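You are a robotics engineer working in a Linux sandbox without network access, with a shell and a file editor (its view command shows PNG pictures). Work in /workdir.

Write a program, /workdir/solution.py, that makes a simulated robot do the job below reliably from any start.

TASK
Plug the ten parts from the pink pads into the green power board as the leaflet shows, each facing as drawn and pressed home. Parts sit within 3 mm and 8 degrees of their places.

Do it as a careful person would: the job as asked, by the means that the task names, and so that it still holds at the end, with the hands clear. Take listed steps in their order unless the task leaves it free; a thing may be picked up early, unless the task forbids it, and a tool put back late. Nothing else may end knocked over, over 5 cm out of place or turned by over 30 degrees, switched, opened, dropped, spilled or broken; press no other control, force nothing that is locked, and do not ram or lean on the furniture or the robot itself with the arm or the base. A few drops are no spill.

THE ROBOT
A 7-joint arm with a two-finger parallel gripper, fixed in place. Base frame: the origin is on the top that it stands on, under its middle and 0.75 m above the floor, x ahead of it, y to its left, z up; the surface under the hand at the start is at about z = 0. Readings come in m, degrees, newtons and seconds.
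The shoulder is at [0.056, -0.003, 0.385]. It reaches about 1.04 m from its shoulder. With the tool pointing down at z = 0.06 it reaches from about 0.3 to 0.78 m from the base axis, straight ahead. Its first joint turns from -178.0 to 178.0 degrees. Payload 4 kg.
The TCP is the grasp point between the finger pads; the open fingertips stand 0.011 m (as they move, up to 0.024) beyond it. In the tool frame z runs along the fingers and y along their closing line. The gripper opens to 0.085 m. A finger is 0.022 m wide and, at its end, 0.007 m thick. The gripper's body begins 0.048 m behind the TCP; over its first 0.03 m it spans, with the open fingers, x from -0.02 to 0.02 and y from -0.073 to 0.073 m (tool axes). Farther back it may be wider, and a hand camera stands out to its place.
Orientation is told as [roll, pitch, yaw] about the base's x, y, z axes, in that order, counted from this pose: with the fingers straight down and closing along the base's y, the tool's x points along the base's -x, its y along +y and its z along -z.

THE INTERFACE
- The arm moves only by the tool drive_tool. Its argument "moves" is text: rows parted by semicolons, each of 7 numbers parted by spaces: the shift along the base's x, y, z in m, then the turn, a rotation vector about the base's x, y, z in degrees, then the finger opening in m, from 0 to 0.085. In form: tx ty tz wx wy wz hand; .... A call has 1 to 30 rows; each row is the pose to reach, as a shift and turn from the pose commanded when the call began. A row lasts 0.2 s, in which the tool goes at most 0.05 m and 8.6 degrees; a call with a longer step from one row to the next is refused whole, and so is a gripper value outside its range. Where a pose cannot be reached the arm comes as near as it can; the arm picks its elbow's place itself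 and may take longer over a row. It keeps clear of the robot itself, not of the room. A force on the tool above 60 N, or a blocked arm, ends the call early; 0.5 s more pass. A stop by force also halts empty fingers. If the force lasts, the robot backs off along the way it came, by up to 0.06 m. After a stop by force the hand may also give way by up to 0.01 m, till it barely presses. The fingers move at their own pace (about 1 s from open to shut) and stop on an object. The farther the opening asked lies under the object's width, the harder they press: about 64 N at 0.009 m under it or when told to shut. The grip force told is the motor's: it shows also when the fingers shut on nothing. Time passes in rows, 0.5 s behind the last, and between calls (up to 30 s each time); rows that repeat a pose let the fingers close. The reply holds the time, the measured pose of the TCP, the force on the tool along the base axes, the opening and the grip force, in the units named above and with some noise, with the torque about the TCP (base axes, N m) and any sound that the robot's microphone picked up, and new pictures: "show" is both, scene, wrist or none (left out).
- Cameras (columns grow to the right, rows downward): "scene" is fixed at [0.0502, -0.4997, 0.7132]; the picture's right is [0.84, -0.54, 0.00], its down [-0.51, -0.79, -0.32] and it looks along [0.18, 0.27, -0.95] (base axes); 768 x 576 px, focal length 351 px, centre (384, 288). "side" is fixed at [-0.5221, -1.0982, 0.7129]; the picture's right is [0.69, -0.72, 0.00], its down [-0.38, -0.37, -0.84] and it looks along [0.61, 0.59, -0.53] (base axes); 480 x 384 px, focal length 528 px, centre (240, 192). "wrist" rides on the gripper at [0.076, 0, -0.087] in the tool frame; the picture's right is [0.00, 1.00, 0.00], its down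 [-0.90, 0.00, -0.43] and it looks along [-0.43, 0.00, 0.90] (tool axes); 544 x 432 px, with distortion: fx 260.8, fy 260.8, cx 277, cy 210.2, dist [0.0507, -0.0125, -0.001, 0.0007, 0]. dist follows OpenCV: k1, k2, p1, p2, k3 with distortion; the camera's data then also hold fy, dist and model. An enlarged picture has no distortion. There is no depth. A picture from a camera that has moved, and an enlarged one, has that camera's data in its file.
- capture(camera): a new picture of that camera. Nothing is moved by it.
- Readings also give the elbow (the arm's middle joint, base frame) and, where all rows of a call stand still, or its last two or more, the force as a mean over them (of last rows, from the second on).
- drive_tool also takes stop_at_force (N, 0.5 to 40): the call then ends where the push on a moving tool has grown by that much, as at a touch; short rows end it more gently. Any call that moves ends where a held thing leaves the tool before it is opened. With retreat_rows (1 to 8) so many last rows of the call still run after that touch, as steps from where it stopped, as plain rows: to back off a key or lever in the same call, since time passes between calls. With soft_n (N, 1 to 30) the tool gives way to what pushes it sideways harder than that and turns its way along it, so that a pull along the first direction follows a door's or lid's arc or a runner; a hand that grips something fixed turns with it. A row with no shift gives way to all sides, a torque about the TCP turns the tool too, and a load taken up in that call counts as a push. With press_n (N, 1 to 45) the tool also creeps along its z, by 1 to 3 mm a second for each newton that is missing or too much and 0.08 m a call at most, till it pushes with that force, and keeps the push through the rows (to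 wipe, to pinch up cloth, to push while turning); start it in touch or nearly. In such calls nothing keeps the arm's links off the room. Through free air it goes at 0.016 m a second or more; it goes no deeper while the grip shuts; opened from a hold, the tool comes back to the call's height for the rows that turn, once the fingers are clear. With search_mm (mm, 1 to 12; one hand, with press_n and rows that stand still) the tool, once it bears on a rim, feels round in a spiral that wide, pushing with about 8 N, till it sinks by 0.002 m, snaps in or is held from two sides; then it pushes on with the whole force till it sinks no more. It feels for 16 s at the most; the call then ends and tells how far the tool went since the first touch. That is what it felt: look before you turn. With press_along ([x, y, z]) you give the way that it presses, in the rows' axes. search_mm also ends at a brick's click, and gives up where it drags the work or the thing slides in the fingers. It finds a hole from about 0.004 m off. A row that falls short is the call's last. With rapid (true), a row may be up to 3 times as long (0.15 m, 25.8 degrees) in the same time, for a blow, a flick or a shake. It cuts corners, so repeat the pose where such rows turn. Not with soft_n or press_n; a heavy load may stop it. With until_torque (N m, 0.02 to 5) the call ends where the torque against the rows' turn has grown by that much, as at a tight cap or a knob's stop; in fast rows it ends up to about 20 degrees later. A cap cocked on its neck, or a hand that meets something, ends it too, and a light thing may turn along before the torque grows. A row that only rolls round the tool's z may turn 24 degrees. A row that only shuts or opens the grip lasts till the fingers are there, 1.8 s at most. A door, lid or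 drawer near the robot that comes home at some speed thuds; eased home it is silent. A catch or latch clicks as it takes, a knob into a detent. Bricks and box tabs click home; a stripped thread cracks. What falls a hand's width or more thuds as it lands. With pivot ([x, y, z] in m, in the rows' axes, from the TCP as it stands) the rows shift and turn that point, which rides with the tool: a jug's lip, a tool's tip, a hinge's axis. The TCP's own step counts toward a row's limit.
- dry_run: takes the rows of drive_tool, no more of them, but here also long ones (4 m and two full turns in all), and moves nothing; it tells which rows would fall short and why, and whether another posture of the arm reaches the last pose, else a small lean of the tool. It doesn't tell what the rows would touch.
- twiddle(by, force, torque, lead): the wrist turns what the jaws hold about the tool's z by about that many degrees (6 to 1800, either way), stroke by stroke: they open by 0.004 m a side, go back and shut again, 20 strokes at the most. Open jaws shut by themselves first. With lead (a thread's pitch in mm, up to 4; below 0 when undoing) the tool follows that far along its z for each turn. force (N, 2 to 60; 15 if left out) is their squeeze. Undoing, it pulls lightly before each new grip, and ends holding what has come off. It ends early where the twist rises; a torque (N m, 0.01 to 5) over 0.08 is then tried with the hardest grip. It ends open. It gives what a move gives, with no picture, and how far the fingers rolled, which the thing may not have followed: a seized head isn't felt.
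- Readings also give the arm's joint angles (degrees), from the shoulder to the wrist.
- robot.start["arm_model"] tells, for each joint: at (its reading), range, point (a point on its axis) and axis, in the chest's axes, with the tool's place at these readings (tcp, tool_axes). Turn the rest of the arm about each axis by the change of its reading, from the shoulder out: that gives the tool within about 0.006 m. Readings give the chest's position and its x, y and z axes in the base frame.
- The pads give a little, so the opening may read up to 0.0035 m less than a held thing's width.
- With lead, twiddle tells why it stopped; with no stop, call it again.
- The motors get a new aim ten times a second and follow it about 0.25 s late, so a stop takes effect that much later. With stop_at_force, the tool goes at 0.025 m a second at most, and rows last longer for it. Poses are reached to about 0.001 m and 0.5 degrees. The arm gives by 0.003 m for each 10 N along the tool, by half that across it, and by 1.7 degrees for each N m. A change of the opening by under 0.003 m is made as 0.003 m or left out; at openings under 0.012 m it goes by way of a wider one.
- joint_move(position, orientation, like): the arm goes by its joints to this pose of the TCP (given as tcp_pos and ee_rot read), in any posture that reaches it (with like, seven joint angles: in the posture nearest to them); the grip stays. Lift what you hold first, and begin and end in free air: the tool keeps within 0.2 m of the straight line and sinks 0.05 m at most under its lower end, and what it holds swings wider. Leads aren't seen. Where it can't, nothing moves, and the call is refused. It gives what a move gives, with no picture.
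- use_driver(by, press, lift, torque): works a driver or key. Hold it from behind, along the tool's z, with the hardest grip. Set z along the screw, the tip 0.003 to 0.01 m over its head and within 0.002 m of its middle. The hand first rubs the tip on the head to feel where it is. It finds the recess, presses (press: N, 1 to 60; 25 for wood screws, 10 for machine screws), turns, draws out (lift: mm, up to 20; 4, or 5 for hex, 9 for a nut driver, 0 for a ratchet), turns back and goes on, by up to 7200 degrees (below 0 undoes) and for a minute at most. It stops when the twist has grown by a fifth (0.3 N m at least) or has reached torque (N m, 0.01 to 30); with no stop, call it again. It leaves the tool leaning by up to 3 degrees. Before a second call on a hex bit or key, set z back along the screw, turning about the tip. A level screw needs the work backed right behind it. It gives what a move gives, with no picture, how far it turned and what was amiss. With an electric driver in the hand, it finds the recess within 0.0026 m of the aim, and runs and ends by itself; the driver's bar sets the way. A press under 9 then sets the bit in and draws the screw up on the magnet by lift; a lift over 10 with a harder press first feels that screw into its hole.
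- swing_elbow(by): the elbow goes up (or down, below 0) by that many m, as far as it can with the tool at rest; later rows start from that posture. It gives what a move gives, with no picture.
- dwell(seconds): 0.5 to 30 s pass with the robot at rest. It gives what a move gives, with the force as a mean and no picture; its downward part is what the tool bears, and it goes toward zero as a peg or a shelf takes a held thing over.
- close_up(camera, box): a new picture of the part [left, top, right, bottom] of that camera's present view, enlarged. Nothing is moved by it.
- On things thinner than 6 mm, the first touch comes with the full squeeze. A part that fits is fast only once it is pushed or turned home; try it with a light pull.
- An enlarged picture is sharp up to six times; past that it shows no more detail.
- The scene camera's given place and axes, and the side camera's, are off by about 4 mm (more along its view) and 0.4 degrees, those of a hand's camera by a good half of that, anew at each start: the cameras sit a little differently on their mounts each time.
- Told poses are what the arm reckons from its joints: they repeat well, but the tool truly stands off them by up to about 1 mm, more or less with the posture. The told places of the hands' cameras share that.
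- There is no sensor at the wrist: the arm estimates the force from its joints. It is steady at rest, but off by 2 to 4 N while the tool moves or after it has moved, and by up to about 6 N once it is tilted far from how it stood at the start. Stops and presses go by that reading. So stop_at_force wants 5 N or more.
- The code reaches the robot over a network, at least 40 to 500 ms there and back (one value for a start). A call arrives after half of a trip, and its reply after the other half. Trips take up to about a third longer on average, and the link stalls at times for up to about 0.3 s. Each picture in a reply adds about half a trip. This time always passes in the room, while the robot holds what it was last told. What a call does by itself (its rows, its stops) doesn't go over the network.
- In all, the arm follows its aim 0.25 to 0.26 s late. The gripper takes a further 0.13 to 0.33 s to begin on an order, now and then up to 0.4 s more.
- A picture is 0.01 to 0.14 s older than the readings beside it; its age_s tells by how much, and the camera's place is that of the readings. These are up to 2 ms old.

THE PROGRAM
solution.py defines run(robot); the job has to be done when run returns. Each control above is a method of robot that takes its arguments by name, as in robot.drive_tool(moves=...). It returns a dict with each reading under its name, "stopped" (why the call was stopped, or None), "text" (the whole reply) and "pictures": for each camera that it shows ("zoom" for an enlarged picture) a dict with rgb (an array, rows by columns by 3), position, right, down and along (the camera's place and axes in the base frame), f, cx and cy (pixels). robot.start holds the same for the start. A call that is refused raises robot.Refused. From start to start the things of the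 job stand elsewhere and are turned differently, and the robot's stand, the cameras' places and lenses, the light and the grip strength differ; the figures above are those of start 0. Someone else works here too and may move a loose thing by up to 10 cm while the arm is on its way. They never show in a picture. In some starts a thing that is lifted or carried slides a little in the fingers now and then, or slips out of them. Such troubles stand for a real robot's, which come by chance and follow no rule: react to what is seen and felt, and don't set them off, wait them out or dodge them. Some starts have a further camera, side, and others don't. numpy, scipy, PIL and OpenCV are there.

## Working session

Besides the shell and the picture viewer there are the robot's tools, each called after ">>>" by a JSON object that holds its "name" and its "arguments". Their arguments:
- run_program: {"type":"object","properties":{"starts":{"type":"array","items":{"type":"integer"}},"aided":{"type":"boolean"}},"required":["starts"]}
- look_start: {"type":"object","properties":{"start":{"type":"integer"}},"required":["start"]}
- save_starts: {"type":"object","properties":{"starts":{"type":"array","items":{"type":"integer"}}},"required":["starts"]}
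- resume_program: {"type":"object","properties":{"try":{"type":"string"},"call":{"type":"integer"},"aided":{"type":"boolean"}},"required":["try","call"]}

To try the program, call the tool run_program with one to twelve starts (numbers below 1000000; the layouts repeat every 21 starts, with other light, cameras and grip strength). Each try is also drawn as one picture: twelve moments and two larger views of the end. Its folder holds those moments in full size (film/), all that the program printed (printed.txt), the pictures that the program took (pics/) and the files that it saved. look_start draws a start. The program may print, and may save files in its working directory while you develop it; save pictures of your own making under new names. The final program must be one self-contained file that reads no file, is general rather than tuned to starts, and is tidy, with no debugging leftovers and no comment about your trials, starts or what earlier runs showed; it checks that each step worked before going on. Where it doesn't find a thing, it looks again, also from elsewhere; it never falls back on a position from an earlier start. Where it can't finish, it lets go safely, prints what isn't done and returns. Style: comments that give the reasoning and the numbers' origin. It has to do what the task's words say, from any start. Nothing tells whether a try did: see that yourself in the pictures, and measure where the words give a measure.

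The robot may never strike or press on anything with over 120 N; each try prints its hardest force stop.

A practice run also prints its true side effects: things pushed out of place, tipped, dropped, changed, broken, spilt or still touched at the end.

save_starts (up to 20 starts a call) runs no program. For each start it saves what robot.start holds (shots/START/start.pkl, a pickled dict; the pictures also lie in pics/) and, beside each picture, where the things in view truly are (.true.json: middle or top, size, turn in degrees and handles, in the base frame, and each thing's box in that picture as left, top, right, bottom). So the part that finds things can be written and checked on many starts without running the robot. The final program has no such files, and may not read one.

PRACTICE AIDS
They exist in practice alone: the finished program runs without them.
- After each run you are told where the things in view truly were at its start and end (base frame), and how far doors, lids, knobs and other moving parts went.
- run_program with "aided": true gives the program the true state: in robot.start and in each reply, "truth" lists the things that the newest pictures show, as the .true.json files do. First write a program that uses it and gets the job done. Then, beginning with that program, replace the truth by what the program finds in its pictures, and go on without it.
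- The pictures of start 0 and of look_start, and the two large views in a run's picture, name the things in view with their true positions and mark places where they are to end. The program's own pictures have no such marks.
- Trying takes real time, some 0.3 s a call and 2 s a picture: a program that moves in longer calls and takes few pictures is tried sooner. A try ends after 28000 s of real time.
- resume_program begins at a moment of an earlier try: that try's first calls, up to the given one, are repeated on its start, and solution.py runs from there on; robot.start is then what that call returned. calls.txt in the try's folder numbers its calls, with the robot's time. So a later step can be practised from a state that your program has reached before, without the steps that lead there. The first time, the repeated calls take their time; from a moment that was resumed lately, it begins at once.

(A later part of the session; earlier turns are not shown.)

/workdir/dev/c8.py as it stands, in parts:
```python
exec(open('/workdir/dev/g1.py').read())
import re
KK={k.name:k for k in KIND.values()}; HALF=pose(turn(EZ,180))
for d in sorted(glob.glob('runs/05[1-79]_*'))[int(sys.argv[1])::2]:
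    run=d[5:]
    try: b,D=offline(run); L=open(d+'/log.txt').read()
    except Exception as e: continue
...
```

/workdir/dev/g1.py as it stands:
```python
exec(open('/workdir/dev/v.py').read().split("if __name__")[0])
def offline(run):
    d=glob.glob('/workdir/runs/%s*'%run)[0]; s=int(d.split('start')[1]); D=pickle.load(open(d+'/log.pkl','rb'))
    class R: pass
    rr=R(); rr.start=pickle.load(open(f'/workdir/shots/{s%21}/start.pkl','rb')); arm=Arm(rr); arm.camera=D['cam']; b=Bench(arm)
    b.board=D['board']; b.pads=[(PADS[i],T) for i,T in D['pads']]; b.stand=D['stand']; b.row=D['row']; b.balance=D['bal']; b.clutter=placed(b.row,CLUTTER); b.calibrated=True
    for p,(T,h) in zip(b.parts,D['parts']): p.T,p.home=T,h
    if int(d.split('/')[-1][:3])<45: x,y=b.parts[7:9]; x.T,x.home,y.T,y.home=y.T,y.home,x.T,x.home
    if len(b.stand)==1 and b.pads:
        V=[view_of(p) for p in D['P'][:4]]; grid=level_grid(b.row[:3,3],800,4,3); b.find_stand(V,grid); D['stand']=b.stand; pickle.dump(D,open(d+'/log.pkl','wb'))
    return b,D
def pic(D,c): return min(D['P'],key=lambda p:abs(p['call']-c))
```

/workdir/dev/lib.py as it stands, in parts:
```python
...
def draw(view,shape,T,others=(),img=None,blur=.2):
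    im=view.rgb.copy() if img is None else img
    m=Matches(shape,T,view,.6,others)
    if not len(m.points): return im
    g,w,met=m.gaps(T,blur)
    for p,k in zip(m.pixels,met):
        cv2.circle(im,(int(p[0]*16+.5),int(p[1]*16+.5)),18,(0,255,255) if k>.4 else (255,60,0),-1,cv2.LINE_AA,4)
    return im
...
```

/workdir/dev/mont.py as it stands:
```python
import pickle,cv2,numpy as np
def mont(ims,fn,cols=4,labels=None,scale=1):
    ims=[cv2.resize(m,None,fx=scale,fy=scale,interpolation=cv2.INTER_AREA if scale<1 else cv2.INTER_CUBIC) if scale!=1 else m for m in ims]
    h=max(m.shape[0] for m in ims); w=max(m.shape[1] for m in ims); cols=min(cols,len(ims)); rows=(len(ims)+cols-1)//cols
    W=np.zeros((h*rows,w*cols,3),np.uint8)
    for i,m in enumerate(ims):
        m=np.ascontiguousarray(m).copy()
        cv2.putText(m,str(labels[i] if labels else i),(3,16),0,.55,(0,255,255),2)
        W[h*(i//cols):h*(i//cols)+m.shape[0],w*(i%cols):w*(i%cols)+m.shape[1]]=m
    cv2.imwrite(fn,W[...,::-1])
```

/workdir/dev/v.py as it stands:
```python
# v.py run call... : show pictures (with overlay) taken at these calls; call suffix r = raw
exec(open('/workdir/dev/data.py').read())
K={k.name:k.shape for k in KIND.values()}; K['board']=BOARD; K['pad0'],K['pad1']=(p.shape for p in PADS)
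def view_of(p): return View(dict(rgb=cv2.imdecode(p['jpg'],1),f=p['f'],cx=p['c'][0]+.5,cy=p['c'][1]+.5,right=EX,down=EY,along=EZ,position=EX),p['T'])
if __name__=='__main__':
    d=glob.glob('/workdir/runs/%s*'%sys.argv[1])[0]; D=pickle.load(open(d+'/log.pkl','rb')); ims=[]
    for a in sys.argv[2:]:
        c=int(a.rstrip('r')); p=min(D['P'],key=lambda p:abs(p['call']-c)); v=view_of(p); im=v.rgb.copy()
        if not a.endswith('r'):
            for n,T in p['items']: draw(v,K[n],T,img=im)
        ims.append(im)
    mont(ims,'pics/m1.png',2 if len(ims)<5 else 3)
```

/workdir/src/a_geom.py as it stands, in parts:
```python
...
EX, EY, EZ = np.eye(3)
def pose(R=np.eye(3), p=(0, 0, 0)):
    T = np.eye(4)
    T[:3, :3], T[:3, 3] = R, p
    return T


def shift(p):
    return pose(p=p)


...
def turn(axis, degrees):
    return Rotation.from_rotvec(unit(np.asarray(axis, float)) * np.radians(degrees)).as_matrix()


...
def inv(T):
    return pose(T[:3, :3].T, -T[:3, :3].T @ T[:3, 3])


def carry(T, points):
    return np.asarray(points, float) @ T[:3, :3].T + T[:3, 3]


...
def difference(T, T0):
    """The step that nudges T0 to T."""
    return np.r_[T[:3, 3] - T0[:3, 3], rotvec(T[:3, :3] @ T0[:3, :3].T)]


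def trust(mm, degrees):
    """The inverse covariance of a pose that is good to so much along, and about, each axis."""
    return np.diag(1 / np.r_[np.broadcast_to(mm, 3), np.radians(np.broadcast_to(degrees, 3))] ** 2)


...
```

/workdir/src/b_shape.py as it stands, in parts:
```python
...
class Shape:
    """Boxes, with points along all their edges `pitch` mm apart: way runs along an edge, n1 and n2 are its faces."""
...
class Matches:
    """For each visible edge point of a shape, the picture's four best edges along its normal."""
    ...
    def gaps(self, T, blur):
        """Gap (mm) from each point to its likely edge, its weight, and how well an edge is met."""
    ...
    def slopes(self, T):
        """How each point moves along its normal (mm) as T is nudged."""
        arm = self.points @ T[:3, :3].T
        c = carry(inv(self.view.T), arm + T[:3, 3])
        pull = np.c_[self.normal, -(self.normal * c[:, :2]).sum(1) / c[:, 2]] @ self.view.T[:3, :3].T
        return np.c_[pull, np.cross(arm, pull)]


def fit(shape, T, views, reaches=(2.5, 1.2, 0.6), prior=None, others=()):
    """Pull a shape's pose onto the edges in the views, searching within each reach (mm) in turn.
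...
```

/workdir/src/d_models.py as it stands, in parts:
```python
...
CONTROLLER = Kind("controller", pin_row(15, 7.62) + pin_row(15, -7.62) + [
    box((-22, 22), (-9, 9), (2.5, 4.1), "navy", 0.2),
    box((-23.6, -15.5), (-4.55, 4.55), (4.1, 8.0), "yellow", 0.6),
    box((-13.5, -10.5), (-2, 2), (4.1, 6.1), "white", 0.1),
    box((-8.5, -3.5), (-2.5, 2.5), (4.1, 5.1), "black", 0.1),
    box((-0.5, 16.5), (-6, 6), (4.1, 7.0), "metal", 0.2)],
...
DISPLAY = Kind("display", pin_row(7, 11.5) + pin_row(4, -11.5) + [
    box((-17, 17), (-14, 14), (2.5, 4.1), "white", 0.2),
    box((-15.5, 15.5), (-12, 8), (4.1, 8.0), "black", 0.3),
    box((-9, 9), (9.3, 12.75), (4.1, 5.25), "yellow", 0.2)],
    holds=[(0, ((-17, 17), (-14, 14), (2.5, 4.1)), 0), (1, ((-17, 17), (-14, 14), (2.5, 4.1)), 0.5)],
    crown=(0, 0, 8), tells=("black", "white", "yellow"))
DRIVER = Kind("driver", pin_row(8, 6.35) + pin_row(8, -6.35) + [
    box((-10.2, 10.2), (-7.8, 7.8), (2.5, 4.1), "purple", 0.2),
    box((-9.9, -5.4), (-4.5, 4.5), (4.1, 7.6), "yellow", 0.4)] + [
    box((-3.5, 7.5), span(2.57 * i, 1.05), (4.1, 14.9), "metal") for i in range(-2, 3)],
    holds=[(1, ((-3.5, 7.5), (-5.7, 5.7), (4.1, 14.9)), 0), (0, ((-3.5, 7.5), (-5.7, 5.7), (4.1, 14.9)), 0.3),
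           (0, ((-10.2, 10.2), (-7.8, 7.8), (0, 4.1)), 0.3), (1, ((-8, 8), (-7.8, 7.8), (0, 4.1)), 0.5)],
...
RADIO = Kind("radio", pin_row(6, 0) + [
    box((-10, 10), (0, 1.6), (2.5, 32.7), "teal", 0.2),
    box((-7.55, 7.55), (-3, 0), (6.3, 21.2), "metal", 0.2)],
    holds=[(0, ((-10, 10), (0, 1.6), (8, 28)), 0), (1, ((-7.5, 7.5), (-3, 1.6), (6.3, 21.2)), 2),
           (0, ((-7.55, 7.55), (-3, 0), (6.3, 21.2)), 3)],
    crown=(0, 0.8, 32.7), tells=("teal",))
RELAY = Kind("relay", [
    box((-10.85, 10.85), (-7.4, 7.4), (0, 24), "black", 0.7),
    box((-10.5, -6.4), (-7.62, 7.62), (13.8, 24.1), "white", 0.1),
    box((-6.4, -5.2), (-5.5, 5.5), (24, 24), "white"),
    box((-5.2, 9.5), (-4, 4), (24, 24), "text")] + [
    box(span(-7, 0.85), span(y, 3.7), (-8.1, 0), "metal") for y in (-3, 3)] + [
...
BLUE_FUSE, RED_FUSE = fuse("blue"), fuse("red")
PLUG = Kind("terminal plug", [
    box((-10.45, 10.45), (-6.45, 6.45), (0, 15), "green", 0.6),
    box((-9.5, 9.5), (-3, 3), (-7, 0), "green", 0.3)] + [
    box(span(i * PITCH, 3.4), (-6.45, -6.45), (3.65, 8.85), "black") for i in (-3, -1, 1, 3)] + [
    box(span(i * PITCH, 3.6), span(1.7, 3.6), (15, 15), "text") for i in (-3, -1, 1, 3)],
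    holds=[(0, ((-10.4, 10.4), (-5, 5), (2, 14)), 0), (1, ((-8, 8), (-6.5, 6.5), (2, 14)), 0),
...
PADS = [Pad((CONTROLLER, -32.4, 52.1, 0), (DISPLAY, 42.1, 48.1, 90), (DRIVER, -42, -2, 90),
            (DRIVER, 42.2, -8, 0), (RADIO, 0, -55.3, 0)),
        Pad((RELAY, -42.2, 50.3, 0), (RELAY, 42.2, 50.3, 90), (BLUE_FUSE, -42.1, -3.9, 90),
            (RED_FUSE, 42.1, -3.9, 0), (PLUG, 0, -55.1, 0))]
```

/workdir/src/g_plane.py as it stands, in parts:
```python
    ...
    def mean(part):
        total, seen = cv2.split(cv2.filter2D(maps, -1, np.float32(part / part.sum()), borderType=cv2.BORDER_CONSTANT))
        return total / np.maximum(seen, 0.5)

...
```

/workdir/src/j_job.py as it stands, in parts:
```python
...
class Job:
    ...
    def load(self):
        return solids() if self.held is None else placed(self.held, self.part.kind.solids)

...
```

View /workdir/pics/m1.png

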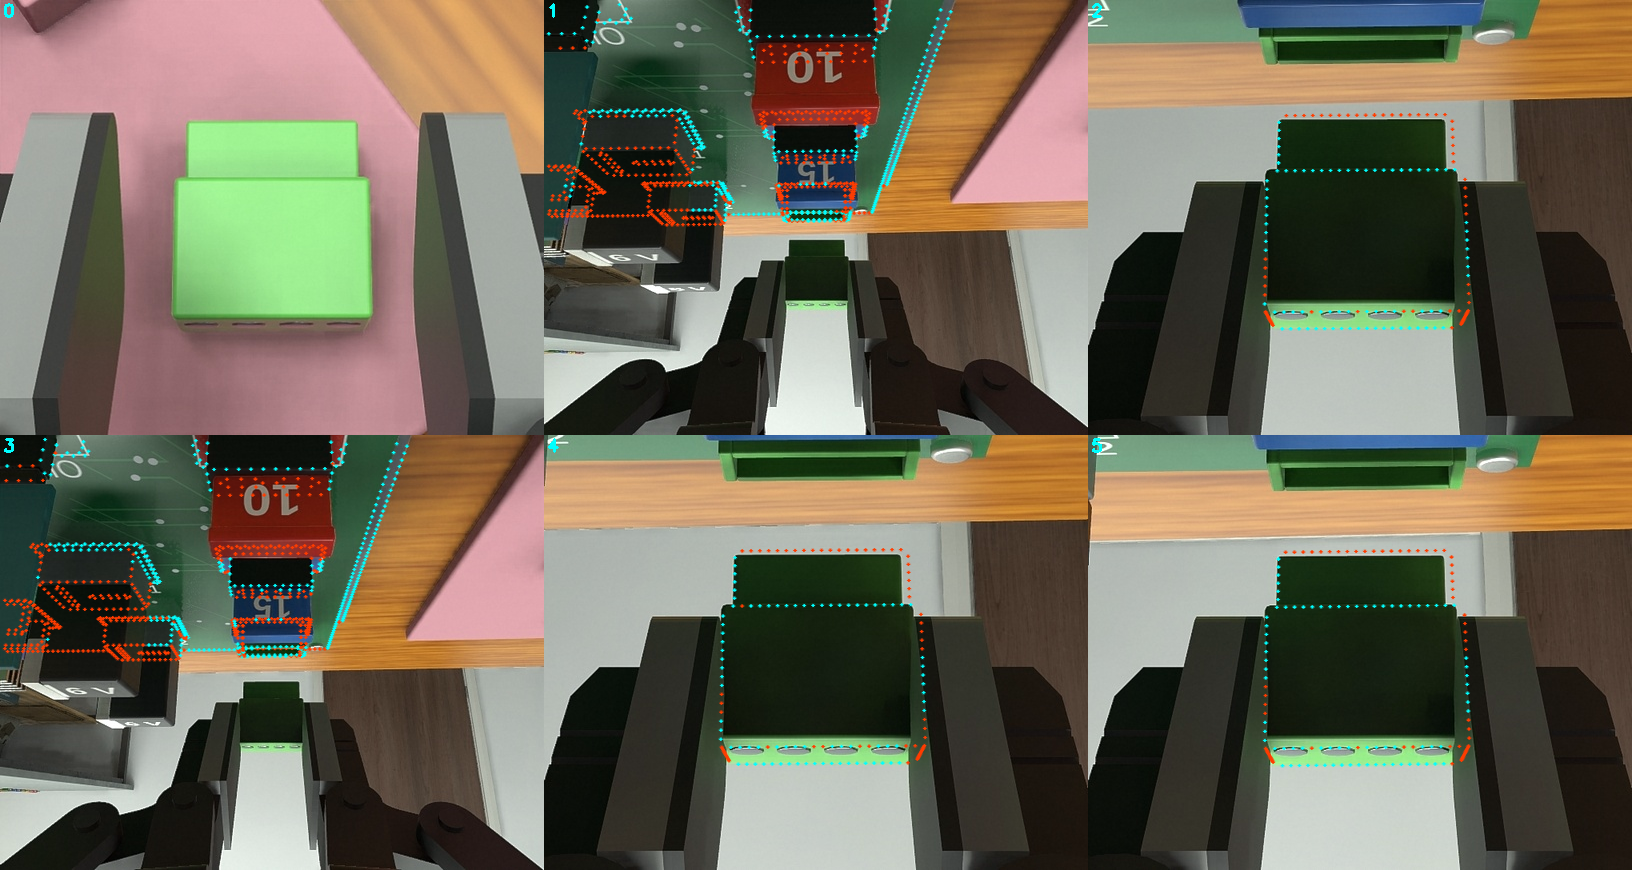

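```bash
cd /workdir && cat > dev/d1.py <<'E'
# per box face: mean signed outward gap of the picture's edges, over many inspections (after a rigid fit), solved jointly
exec(open('/workdir/dev/g1.py').read())
import re
KK={k.name:k for k in KIND.values()}
name=sys.argv[1]; k=KK[name]; sets=[]
for d in sorted(glob.glob('runs/05[1-79]_*'))[::-1]:
    try: D=pickle.load(open(d+'/log.pkl','rb')); L=open(d+'/log.txt').read()
    except: continue
    P=D['P']
    for c,s in re.findall(r'\[(\d+)\] inspect %s \(.*\) True [-\d.]+/([\d.]+)'%name,L):
        if float(s)<.7 or len(sets)>=int(sys.argv[2]): continue
        i=[j for j,p in enumerate(P) if p['call']==int(c)][0]; T=P[i]['items'][0][1]
        if '349' in d and c=='778': T=T@pose(turn(EZ,180))
        sets.append((T,P[i-1:i+1],[(PADS[j].shape,X) for j,X in D['pads']]))
boxes=[list(b) for b in k.shape.boxes]; which=[int(x) for x in sys.argv[3].split(',')]
for it in range(3):
    shape=Shape([tuple(b) for b in boxes]); n=6*len(which); H=np.eye(n)*3; g=np.zeros(n); shares=[]
    for m,(T,ps,others) in enumerate(sets):
        V=[view_of(p) for p in ps]; T,s=fit(shape,T,V,(1.2,.8),None,others); sets[m]=(T,ps,others); shares.append(s)
        A=[];r=[];w=[]
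        for j,v in enumerate(V):
            M=Matches(shape,T,v,1.0,others); gap,wt,_=M.gaps(T,.35); J=M.slopes(T); pull=J[:,:3]@T[:3,:3]
            F=np.zeros((len(gap),n))
            for e,ix in enumerate(M.index):
                if shape.owner[ix] in which:
                    for nv in (shape.n1[ix],shape.n2[ix]):
                        if nv.any(): a=np.abs(nv).argmax(); F[e,6*which.index(shape.owner[ix])+2*a+(nv[a]>0)]=pull[e,a]
            A.append(np.c_[F,J,np.kron(np.eye(2)[j],J[:,:3])]); r.append(gap); w.append(wt)
        A,r,w=np.vstack(A),np.concatenate(r),np.concatenate(w)
        N=A.T*w@A; bb=A.T@(w*r); N[n:,n:]+=np.diag([.01]*6+[.3]*6)
        X=np.linalg.solve(N[n:,n:],np.c_[N[n:,:n],bb[n:]]); H+=N[:n,:n]-N[:n,n:]@X[:,:n]; g+=bb[:n]-N[:n,n:]@X[:,n]
    step=np.linalg.solve(H,g)
    for j,wi in enumerate(which): boxes[wi][0]=boxes[wi][0]+step[6*j:6*j+6:2]; boxes[wi][1]=boxes[wi][1]+step[6*j+1:6*j+6:2]
    print(name,len(sets),'share %.3f'%np.mean(shares))
for j,wi in enumerate(which): print(' ',wi,boxes[wi][2],np.c_[k.shape.boxes[wi][0],k.shape.boxes[wi][1]].ravel(),'->',np.c_[boxes[wi][0],boxes[wi][1]].ravel(),np.round(np.diag(H)[6*j:6*j+6]).astype(int))
E
python - <<'E'
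exec(open('/workdir/dev/lib.py').read())
print(np.bincount(PLUG.shape.owner))
for k in (CONTROLLER,DISPLAY,DRIVER,RADIO,RELAY,RED_FUSE): print(k.name,[(i,b[2]) for i,b in enumerate(k.shape.boxes) if b[2]!='gold'])
E
(python dev/d1.py "terminal plug" 60 0,1 > tmp/a.txt & python dev/d1.py relay 60 0,1 >tmp/b.txt; wait); cat tmp/a.txt tmp/b.txt
```

```text
[196 128  16  16  16  16]
controller [(0, 'black'), (16, 'black'), (32, 'navy'), (33, 'yellow'), (34, 'white'), (35, 'black'), (36, 'metal')]
display [(0, 'black'), (8, 'black'), (13, 'white'), (14, 'black'), (15, 'yellow')]
driver [(0, 'black'), (9, 'black'), (18, 'purple'), (19, 'yellow'), (20, 'metal'), (21, 'metal'), (22, 'metal'), (23, 'metal'), (24, 'metal')]
radio [(0, 'black'), (7, 'teal'), (8, 'metal')]
relay [(0, 'black'), (1, 'white'), (2, 'white'), (3, 'text'), (4, 'metal'), (5, 'metal'), (6, 'metal'), (7, 'metal')]
red fuse [(0, 'red'), (1, 'red'), (2, 'metal'), (3, 'metal')]
terminal plug 60 share 0.815
terminal plug 60 share 0.831
terminal plug 60 share 0.832
  0 green [-10.45  10.45  -6.45   6.45   0.    15.  ] -> [-10.59  10.49  -6.57   6.56  -0.11  14.93] [ 726  732  167  314 1147  756]
  1 green [-9.5  9.5 -3.   3.  -7.   0. ] -> [-9.56  9.48 -2.88  3.16 -7.14 -0.04] [498 511 160 276 932 300]
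relay 60 share 0.776
relay 60 share 0.773
relay 60 share 0.767
  0 black [-10.85  10.85  -7.4    7.4    0.    24.  ] -> [-10.83  10.76  -7.46   7.29   0.17  23.77] [1276 1105  451  640  876  789]
  1 white [-10.5   -6.4   -7.62   7.62  13.8   24.1 ] -> [-10.6   -6.41  -7.66   7.51  13.83  24.13] [764 735 164 336 187 459]
```

```bash
cd /workdir && sed -n 5,20p dev/lib.py; cat > dev/d2.py <<'E'
exec(open('/workdir/dev/g1.py').read())
b,D=offline('059_start345'); ims=[]
for c in (793,796,801):
    p=pic(D,c); v=view_of(p); T=p['items'][0][1]; im=v.rgb.copy(); draw(v,PLUG.shape,T,img=im); ims.append(im); print(c,np.round(carry(inv(v.T),T[:3,3]),1),v.f,v.centre)
p=pic(D,801); v=view_of(p); T=p['items'][0][1]; z=p['tool'][:3,2]
for mm in range(-2,9):
    S,s=fit(PLUG.shape,shift(mm*z)@T,[v],(1.5,1,.6),(shift(mm*z)@T,trust(.4,.6))); print(mm,'%.2f'%s,np.round(difference(inv(p['tool'])@S,inv(p['tool'])@T)*[1,1,1,57,57,57],1))
S,s=fit(PLUG.shape,T,[v],(2,1.5,1,.6)); print('free %.2f'%s,np.round(difference(inv(p['tool'])@S,inv(p['tool'])@T)*[1,1,1,57,57,57],1))
im=v.rgb.copy(); draw(v,PLUG.shape,S,img=im); ims.append(im)
mont(ims,'pics/m1.png',2)
E
python dev/d2.py
```

```text
def draw(view,shape,T,others=(),img=None,blur=.2):
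    im=view.rgb.copy() if img is None else img
    m=Matches(shape,T,view,.6,others)
    if not len(m.points): return im
    g,w,met=m.gaps(T,blur)
    for p,k in zip(m.pixels,met):
        cv2.circle(im,(int(p[0]*16+.5),int(p[1]*16+.5)),18,(0,255,255) if k>.4 else (255,60,0),-1,cv2.LINE_AA,4)
    return im
def crop(im,view,T,shape,half=170):
    c=view.project(carry(T,shape.middle)).astype(int); im=cv2.copyMakeBorder(im,600,600,600,600,0); c=np.clip(c,-300,800)+600
    return im[c[1]-half:c[1]+half,c[0]-half:c[0]+half]
def calibrate(make,P,groups,free,reaches=(1.5,1,.6,.5,.4),pri=.02,verbose=True,pitch=1.):
    """groups: list of dict(T=object pose, views=[View], others=..). Each view gets own small pose offset."""
    P=dict(P)
    for reach in reaches:
        S=Shape(make(P),pitch); dS=[]
793 [ -0.3  14.8 142.6] 1294.5 [278.9  45. ]
796 [ -0.3  14.9 142.6] 1294.5 [278.9  45. ]
801 [ -0.1  15.2 142.5] 1294.5 [278.9  45. ]
-2 0.51 [ 0.8  0.1 -1.2  0.2  0.2  0. ]
-1 0.52 [ 0.4  0.1 -0.5  0.3  0.2 -0. ]
0 0.53 [-0.1  0.   0.1  0.2  0.1 -0. ]
1 0.55 [-0.7 -0.1  0.8  0.3 -0.  -0.2]
2 0.58 [-1.1 -0.1  1.5  0.3 -0.2 -0.1]
3 0.44 [-0.8 -0.2  2.6  0.2  0.3 -0.1]
4 0.36 [ 0.7 -0.2  4.   0.2 -0.4 -0.1]
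5 0.32 [ 0.3 -0.3  4.6  0.2 -0.5 -0.2]
6 0.28 [-0.2 -0.3  5.4  0.3 -0.5 -0.3]
7 0.23 [-0.7 -0.4  6.2  0.4 -0.4 -0.5]
8 0.26 [ 0.4 -0.5  8.2  0.  -0.  -0.1]
free 0.76 [-2.9 -0.6  4.2  2.6 -4.7  1.9]
```

View /workdir/pics/m1.png

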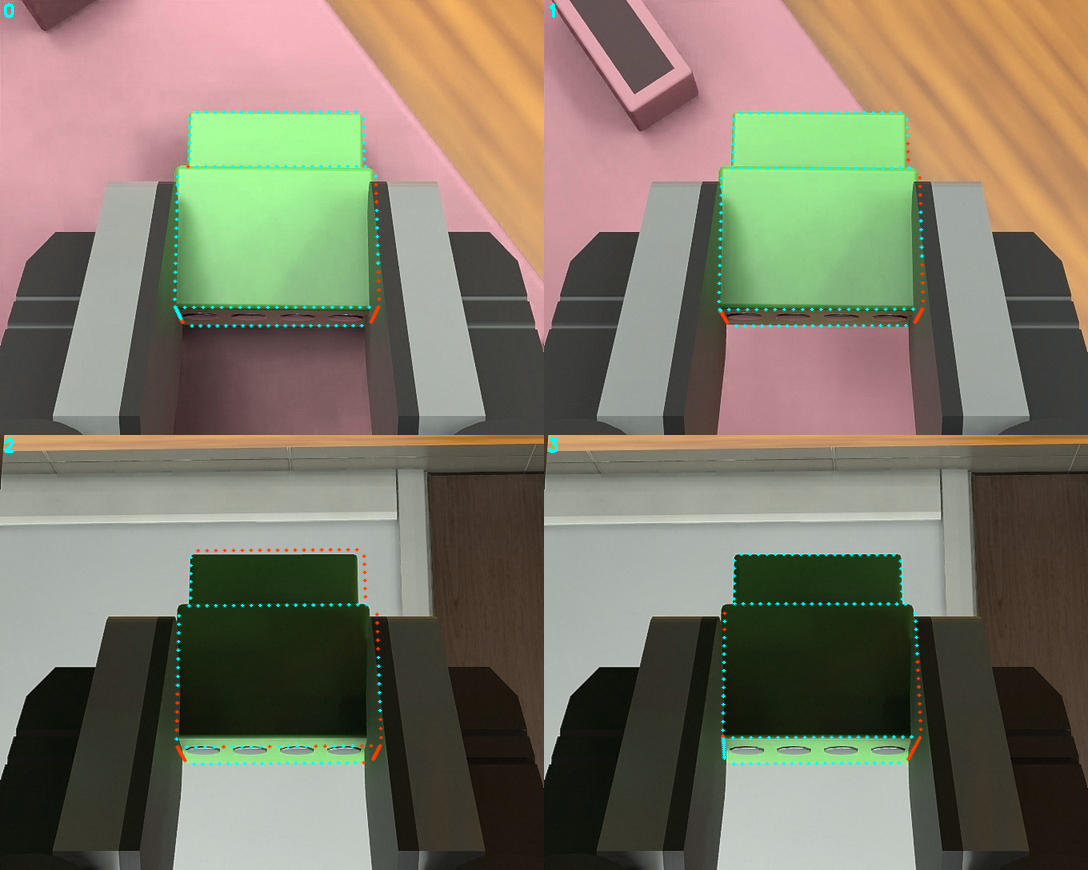

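```bash
cd /workdir && ls && ls keep | tail -15 && wc -l src/*.py && cat mk.sh && ./mk.sh && python dev/lint.py; ls runs | tail -15
```

```text
__pycache__
dev
keep
lg.sh
lh.sh
lr.sh
lu.sh
mk.sh
pics
runs
shots
solution.py
src
start0
tab.py
tmp
src_038
src_044
src_046
src_047
src_048
src_049
src_049b
src_050
src_051
src_052
src_054
src_055
src_056
src_057
src_058
   105 src/a_geom.py
    71 src/a_space.py
   227 src/b_shape.py
   166 src/d_models.py
   313 src/e_arm.py
   199 src/f_sight.py
    72 src/g_plane.py
   384 src/h_bench.py
   330 src/i_plan.py
   520 src/j_job.py
  2387 total
#!/bin/bash
# mk.sh [extra files]: build solution.py
cd /workdir; python - src/[a-y]_*.py "$@" <<'E'
import sys
open('solution.py','w').write('\n\n\n'.join(open(f).read().strip('\n') for f in sys.argv[1:])+'\n')
E
python -m py_compile solution.py
nodoc ['found']
2397 120 0 0
058_start338
058_start339
058_start340
058_start342
058_start343
059_start344
059_start345
059_start346
059_start347
059_start348
059_start349
059_start350
059_start351
059_start352
059_start353
```

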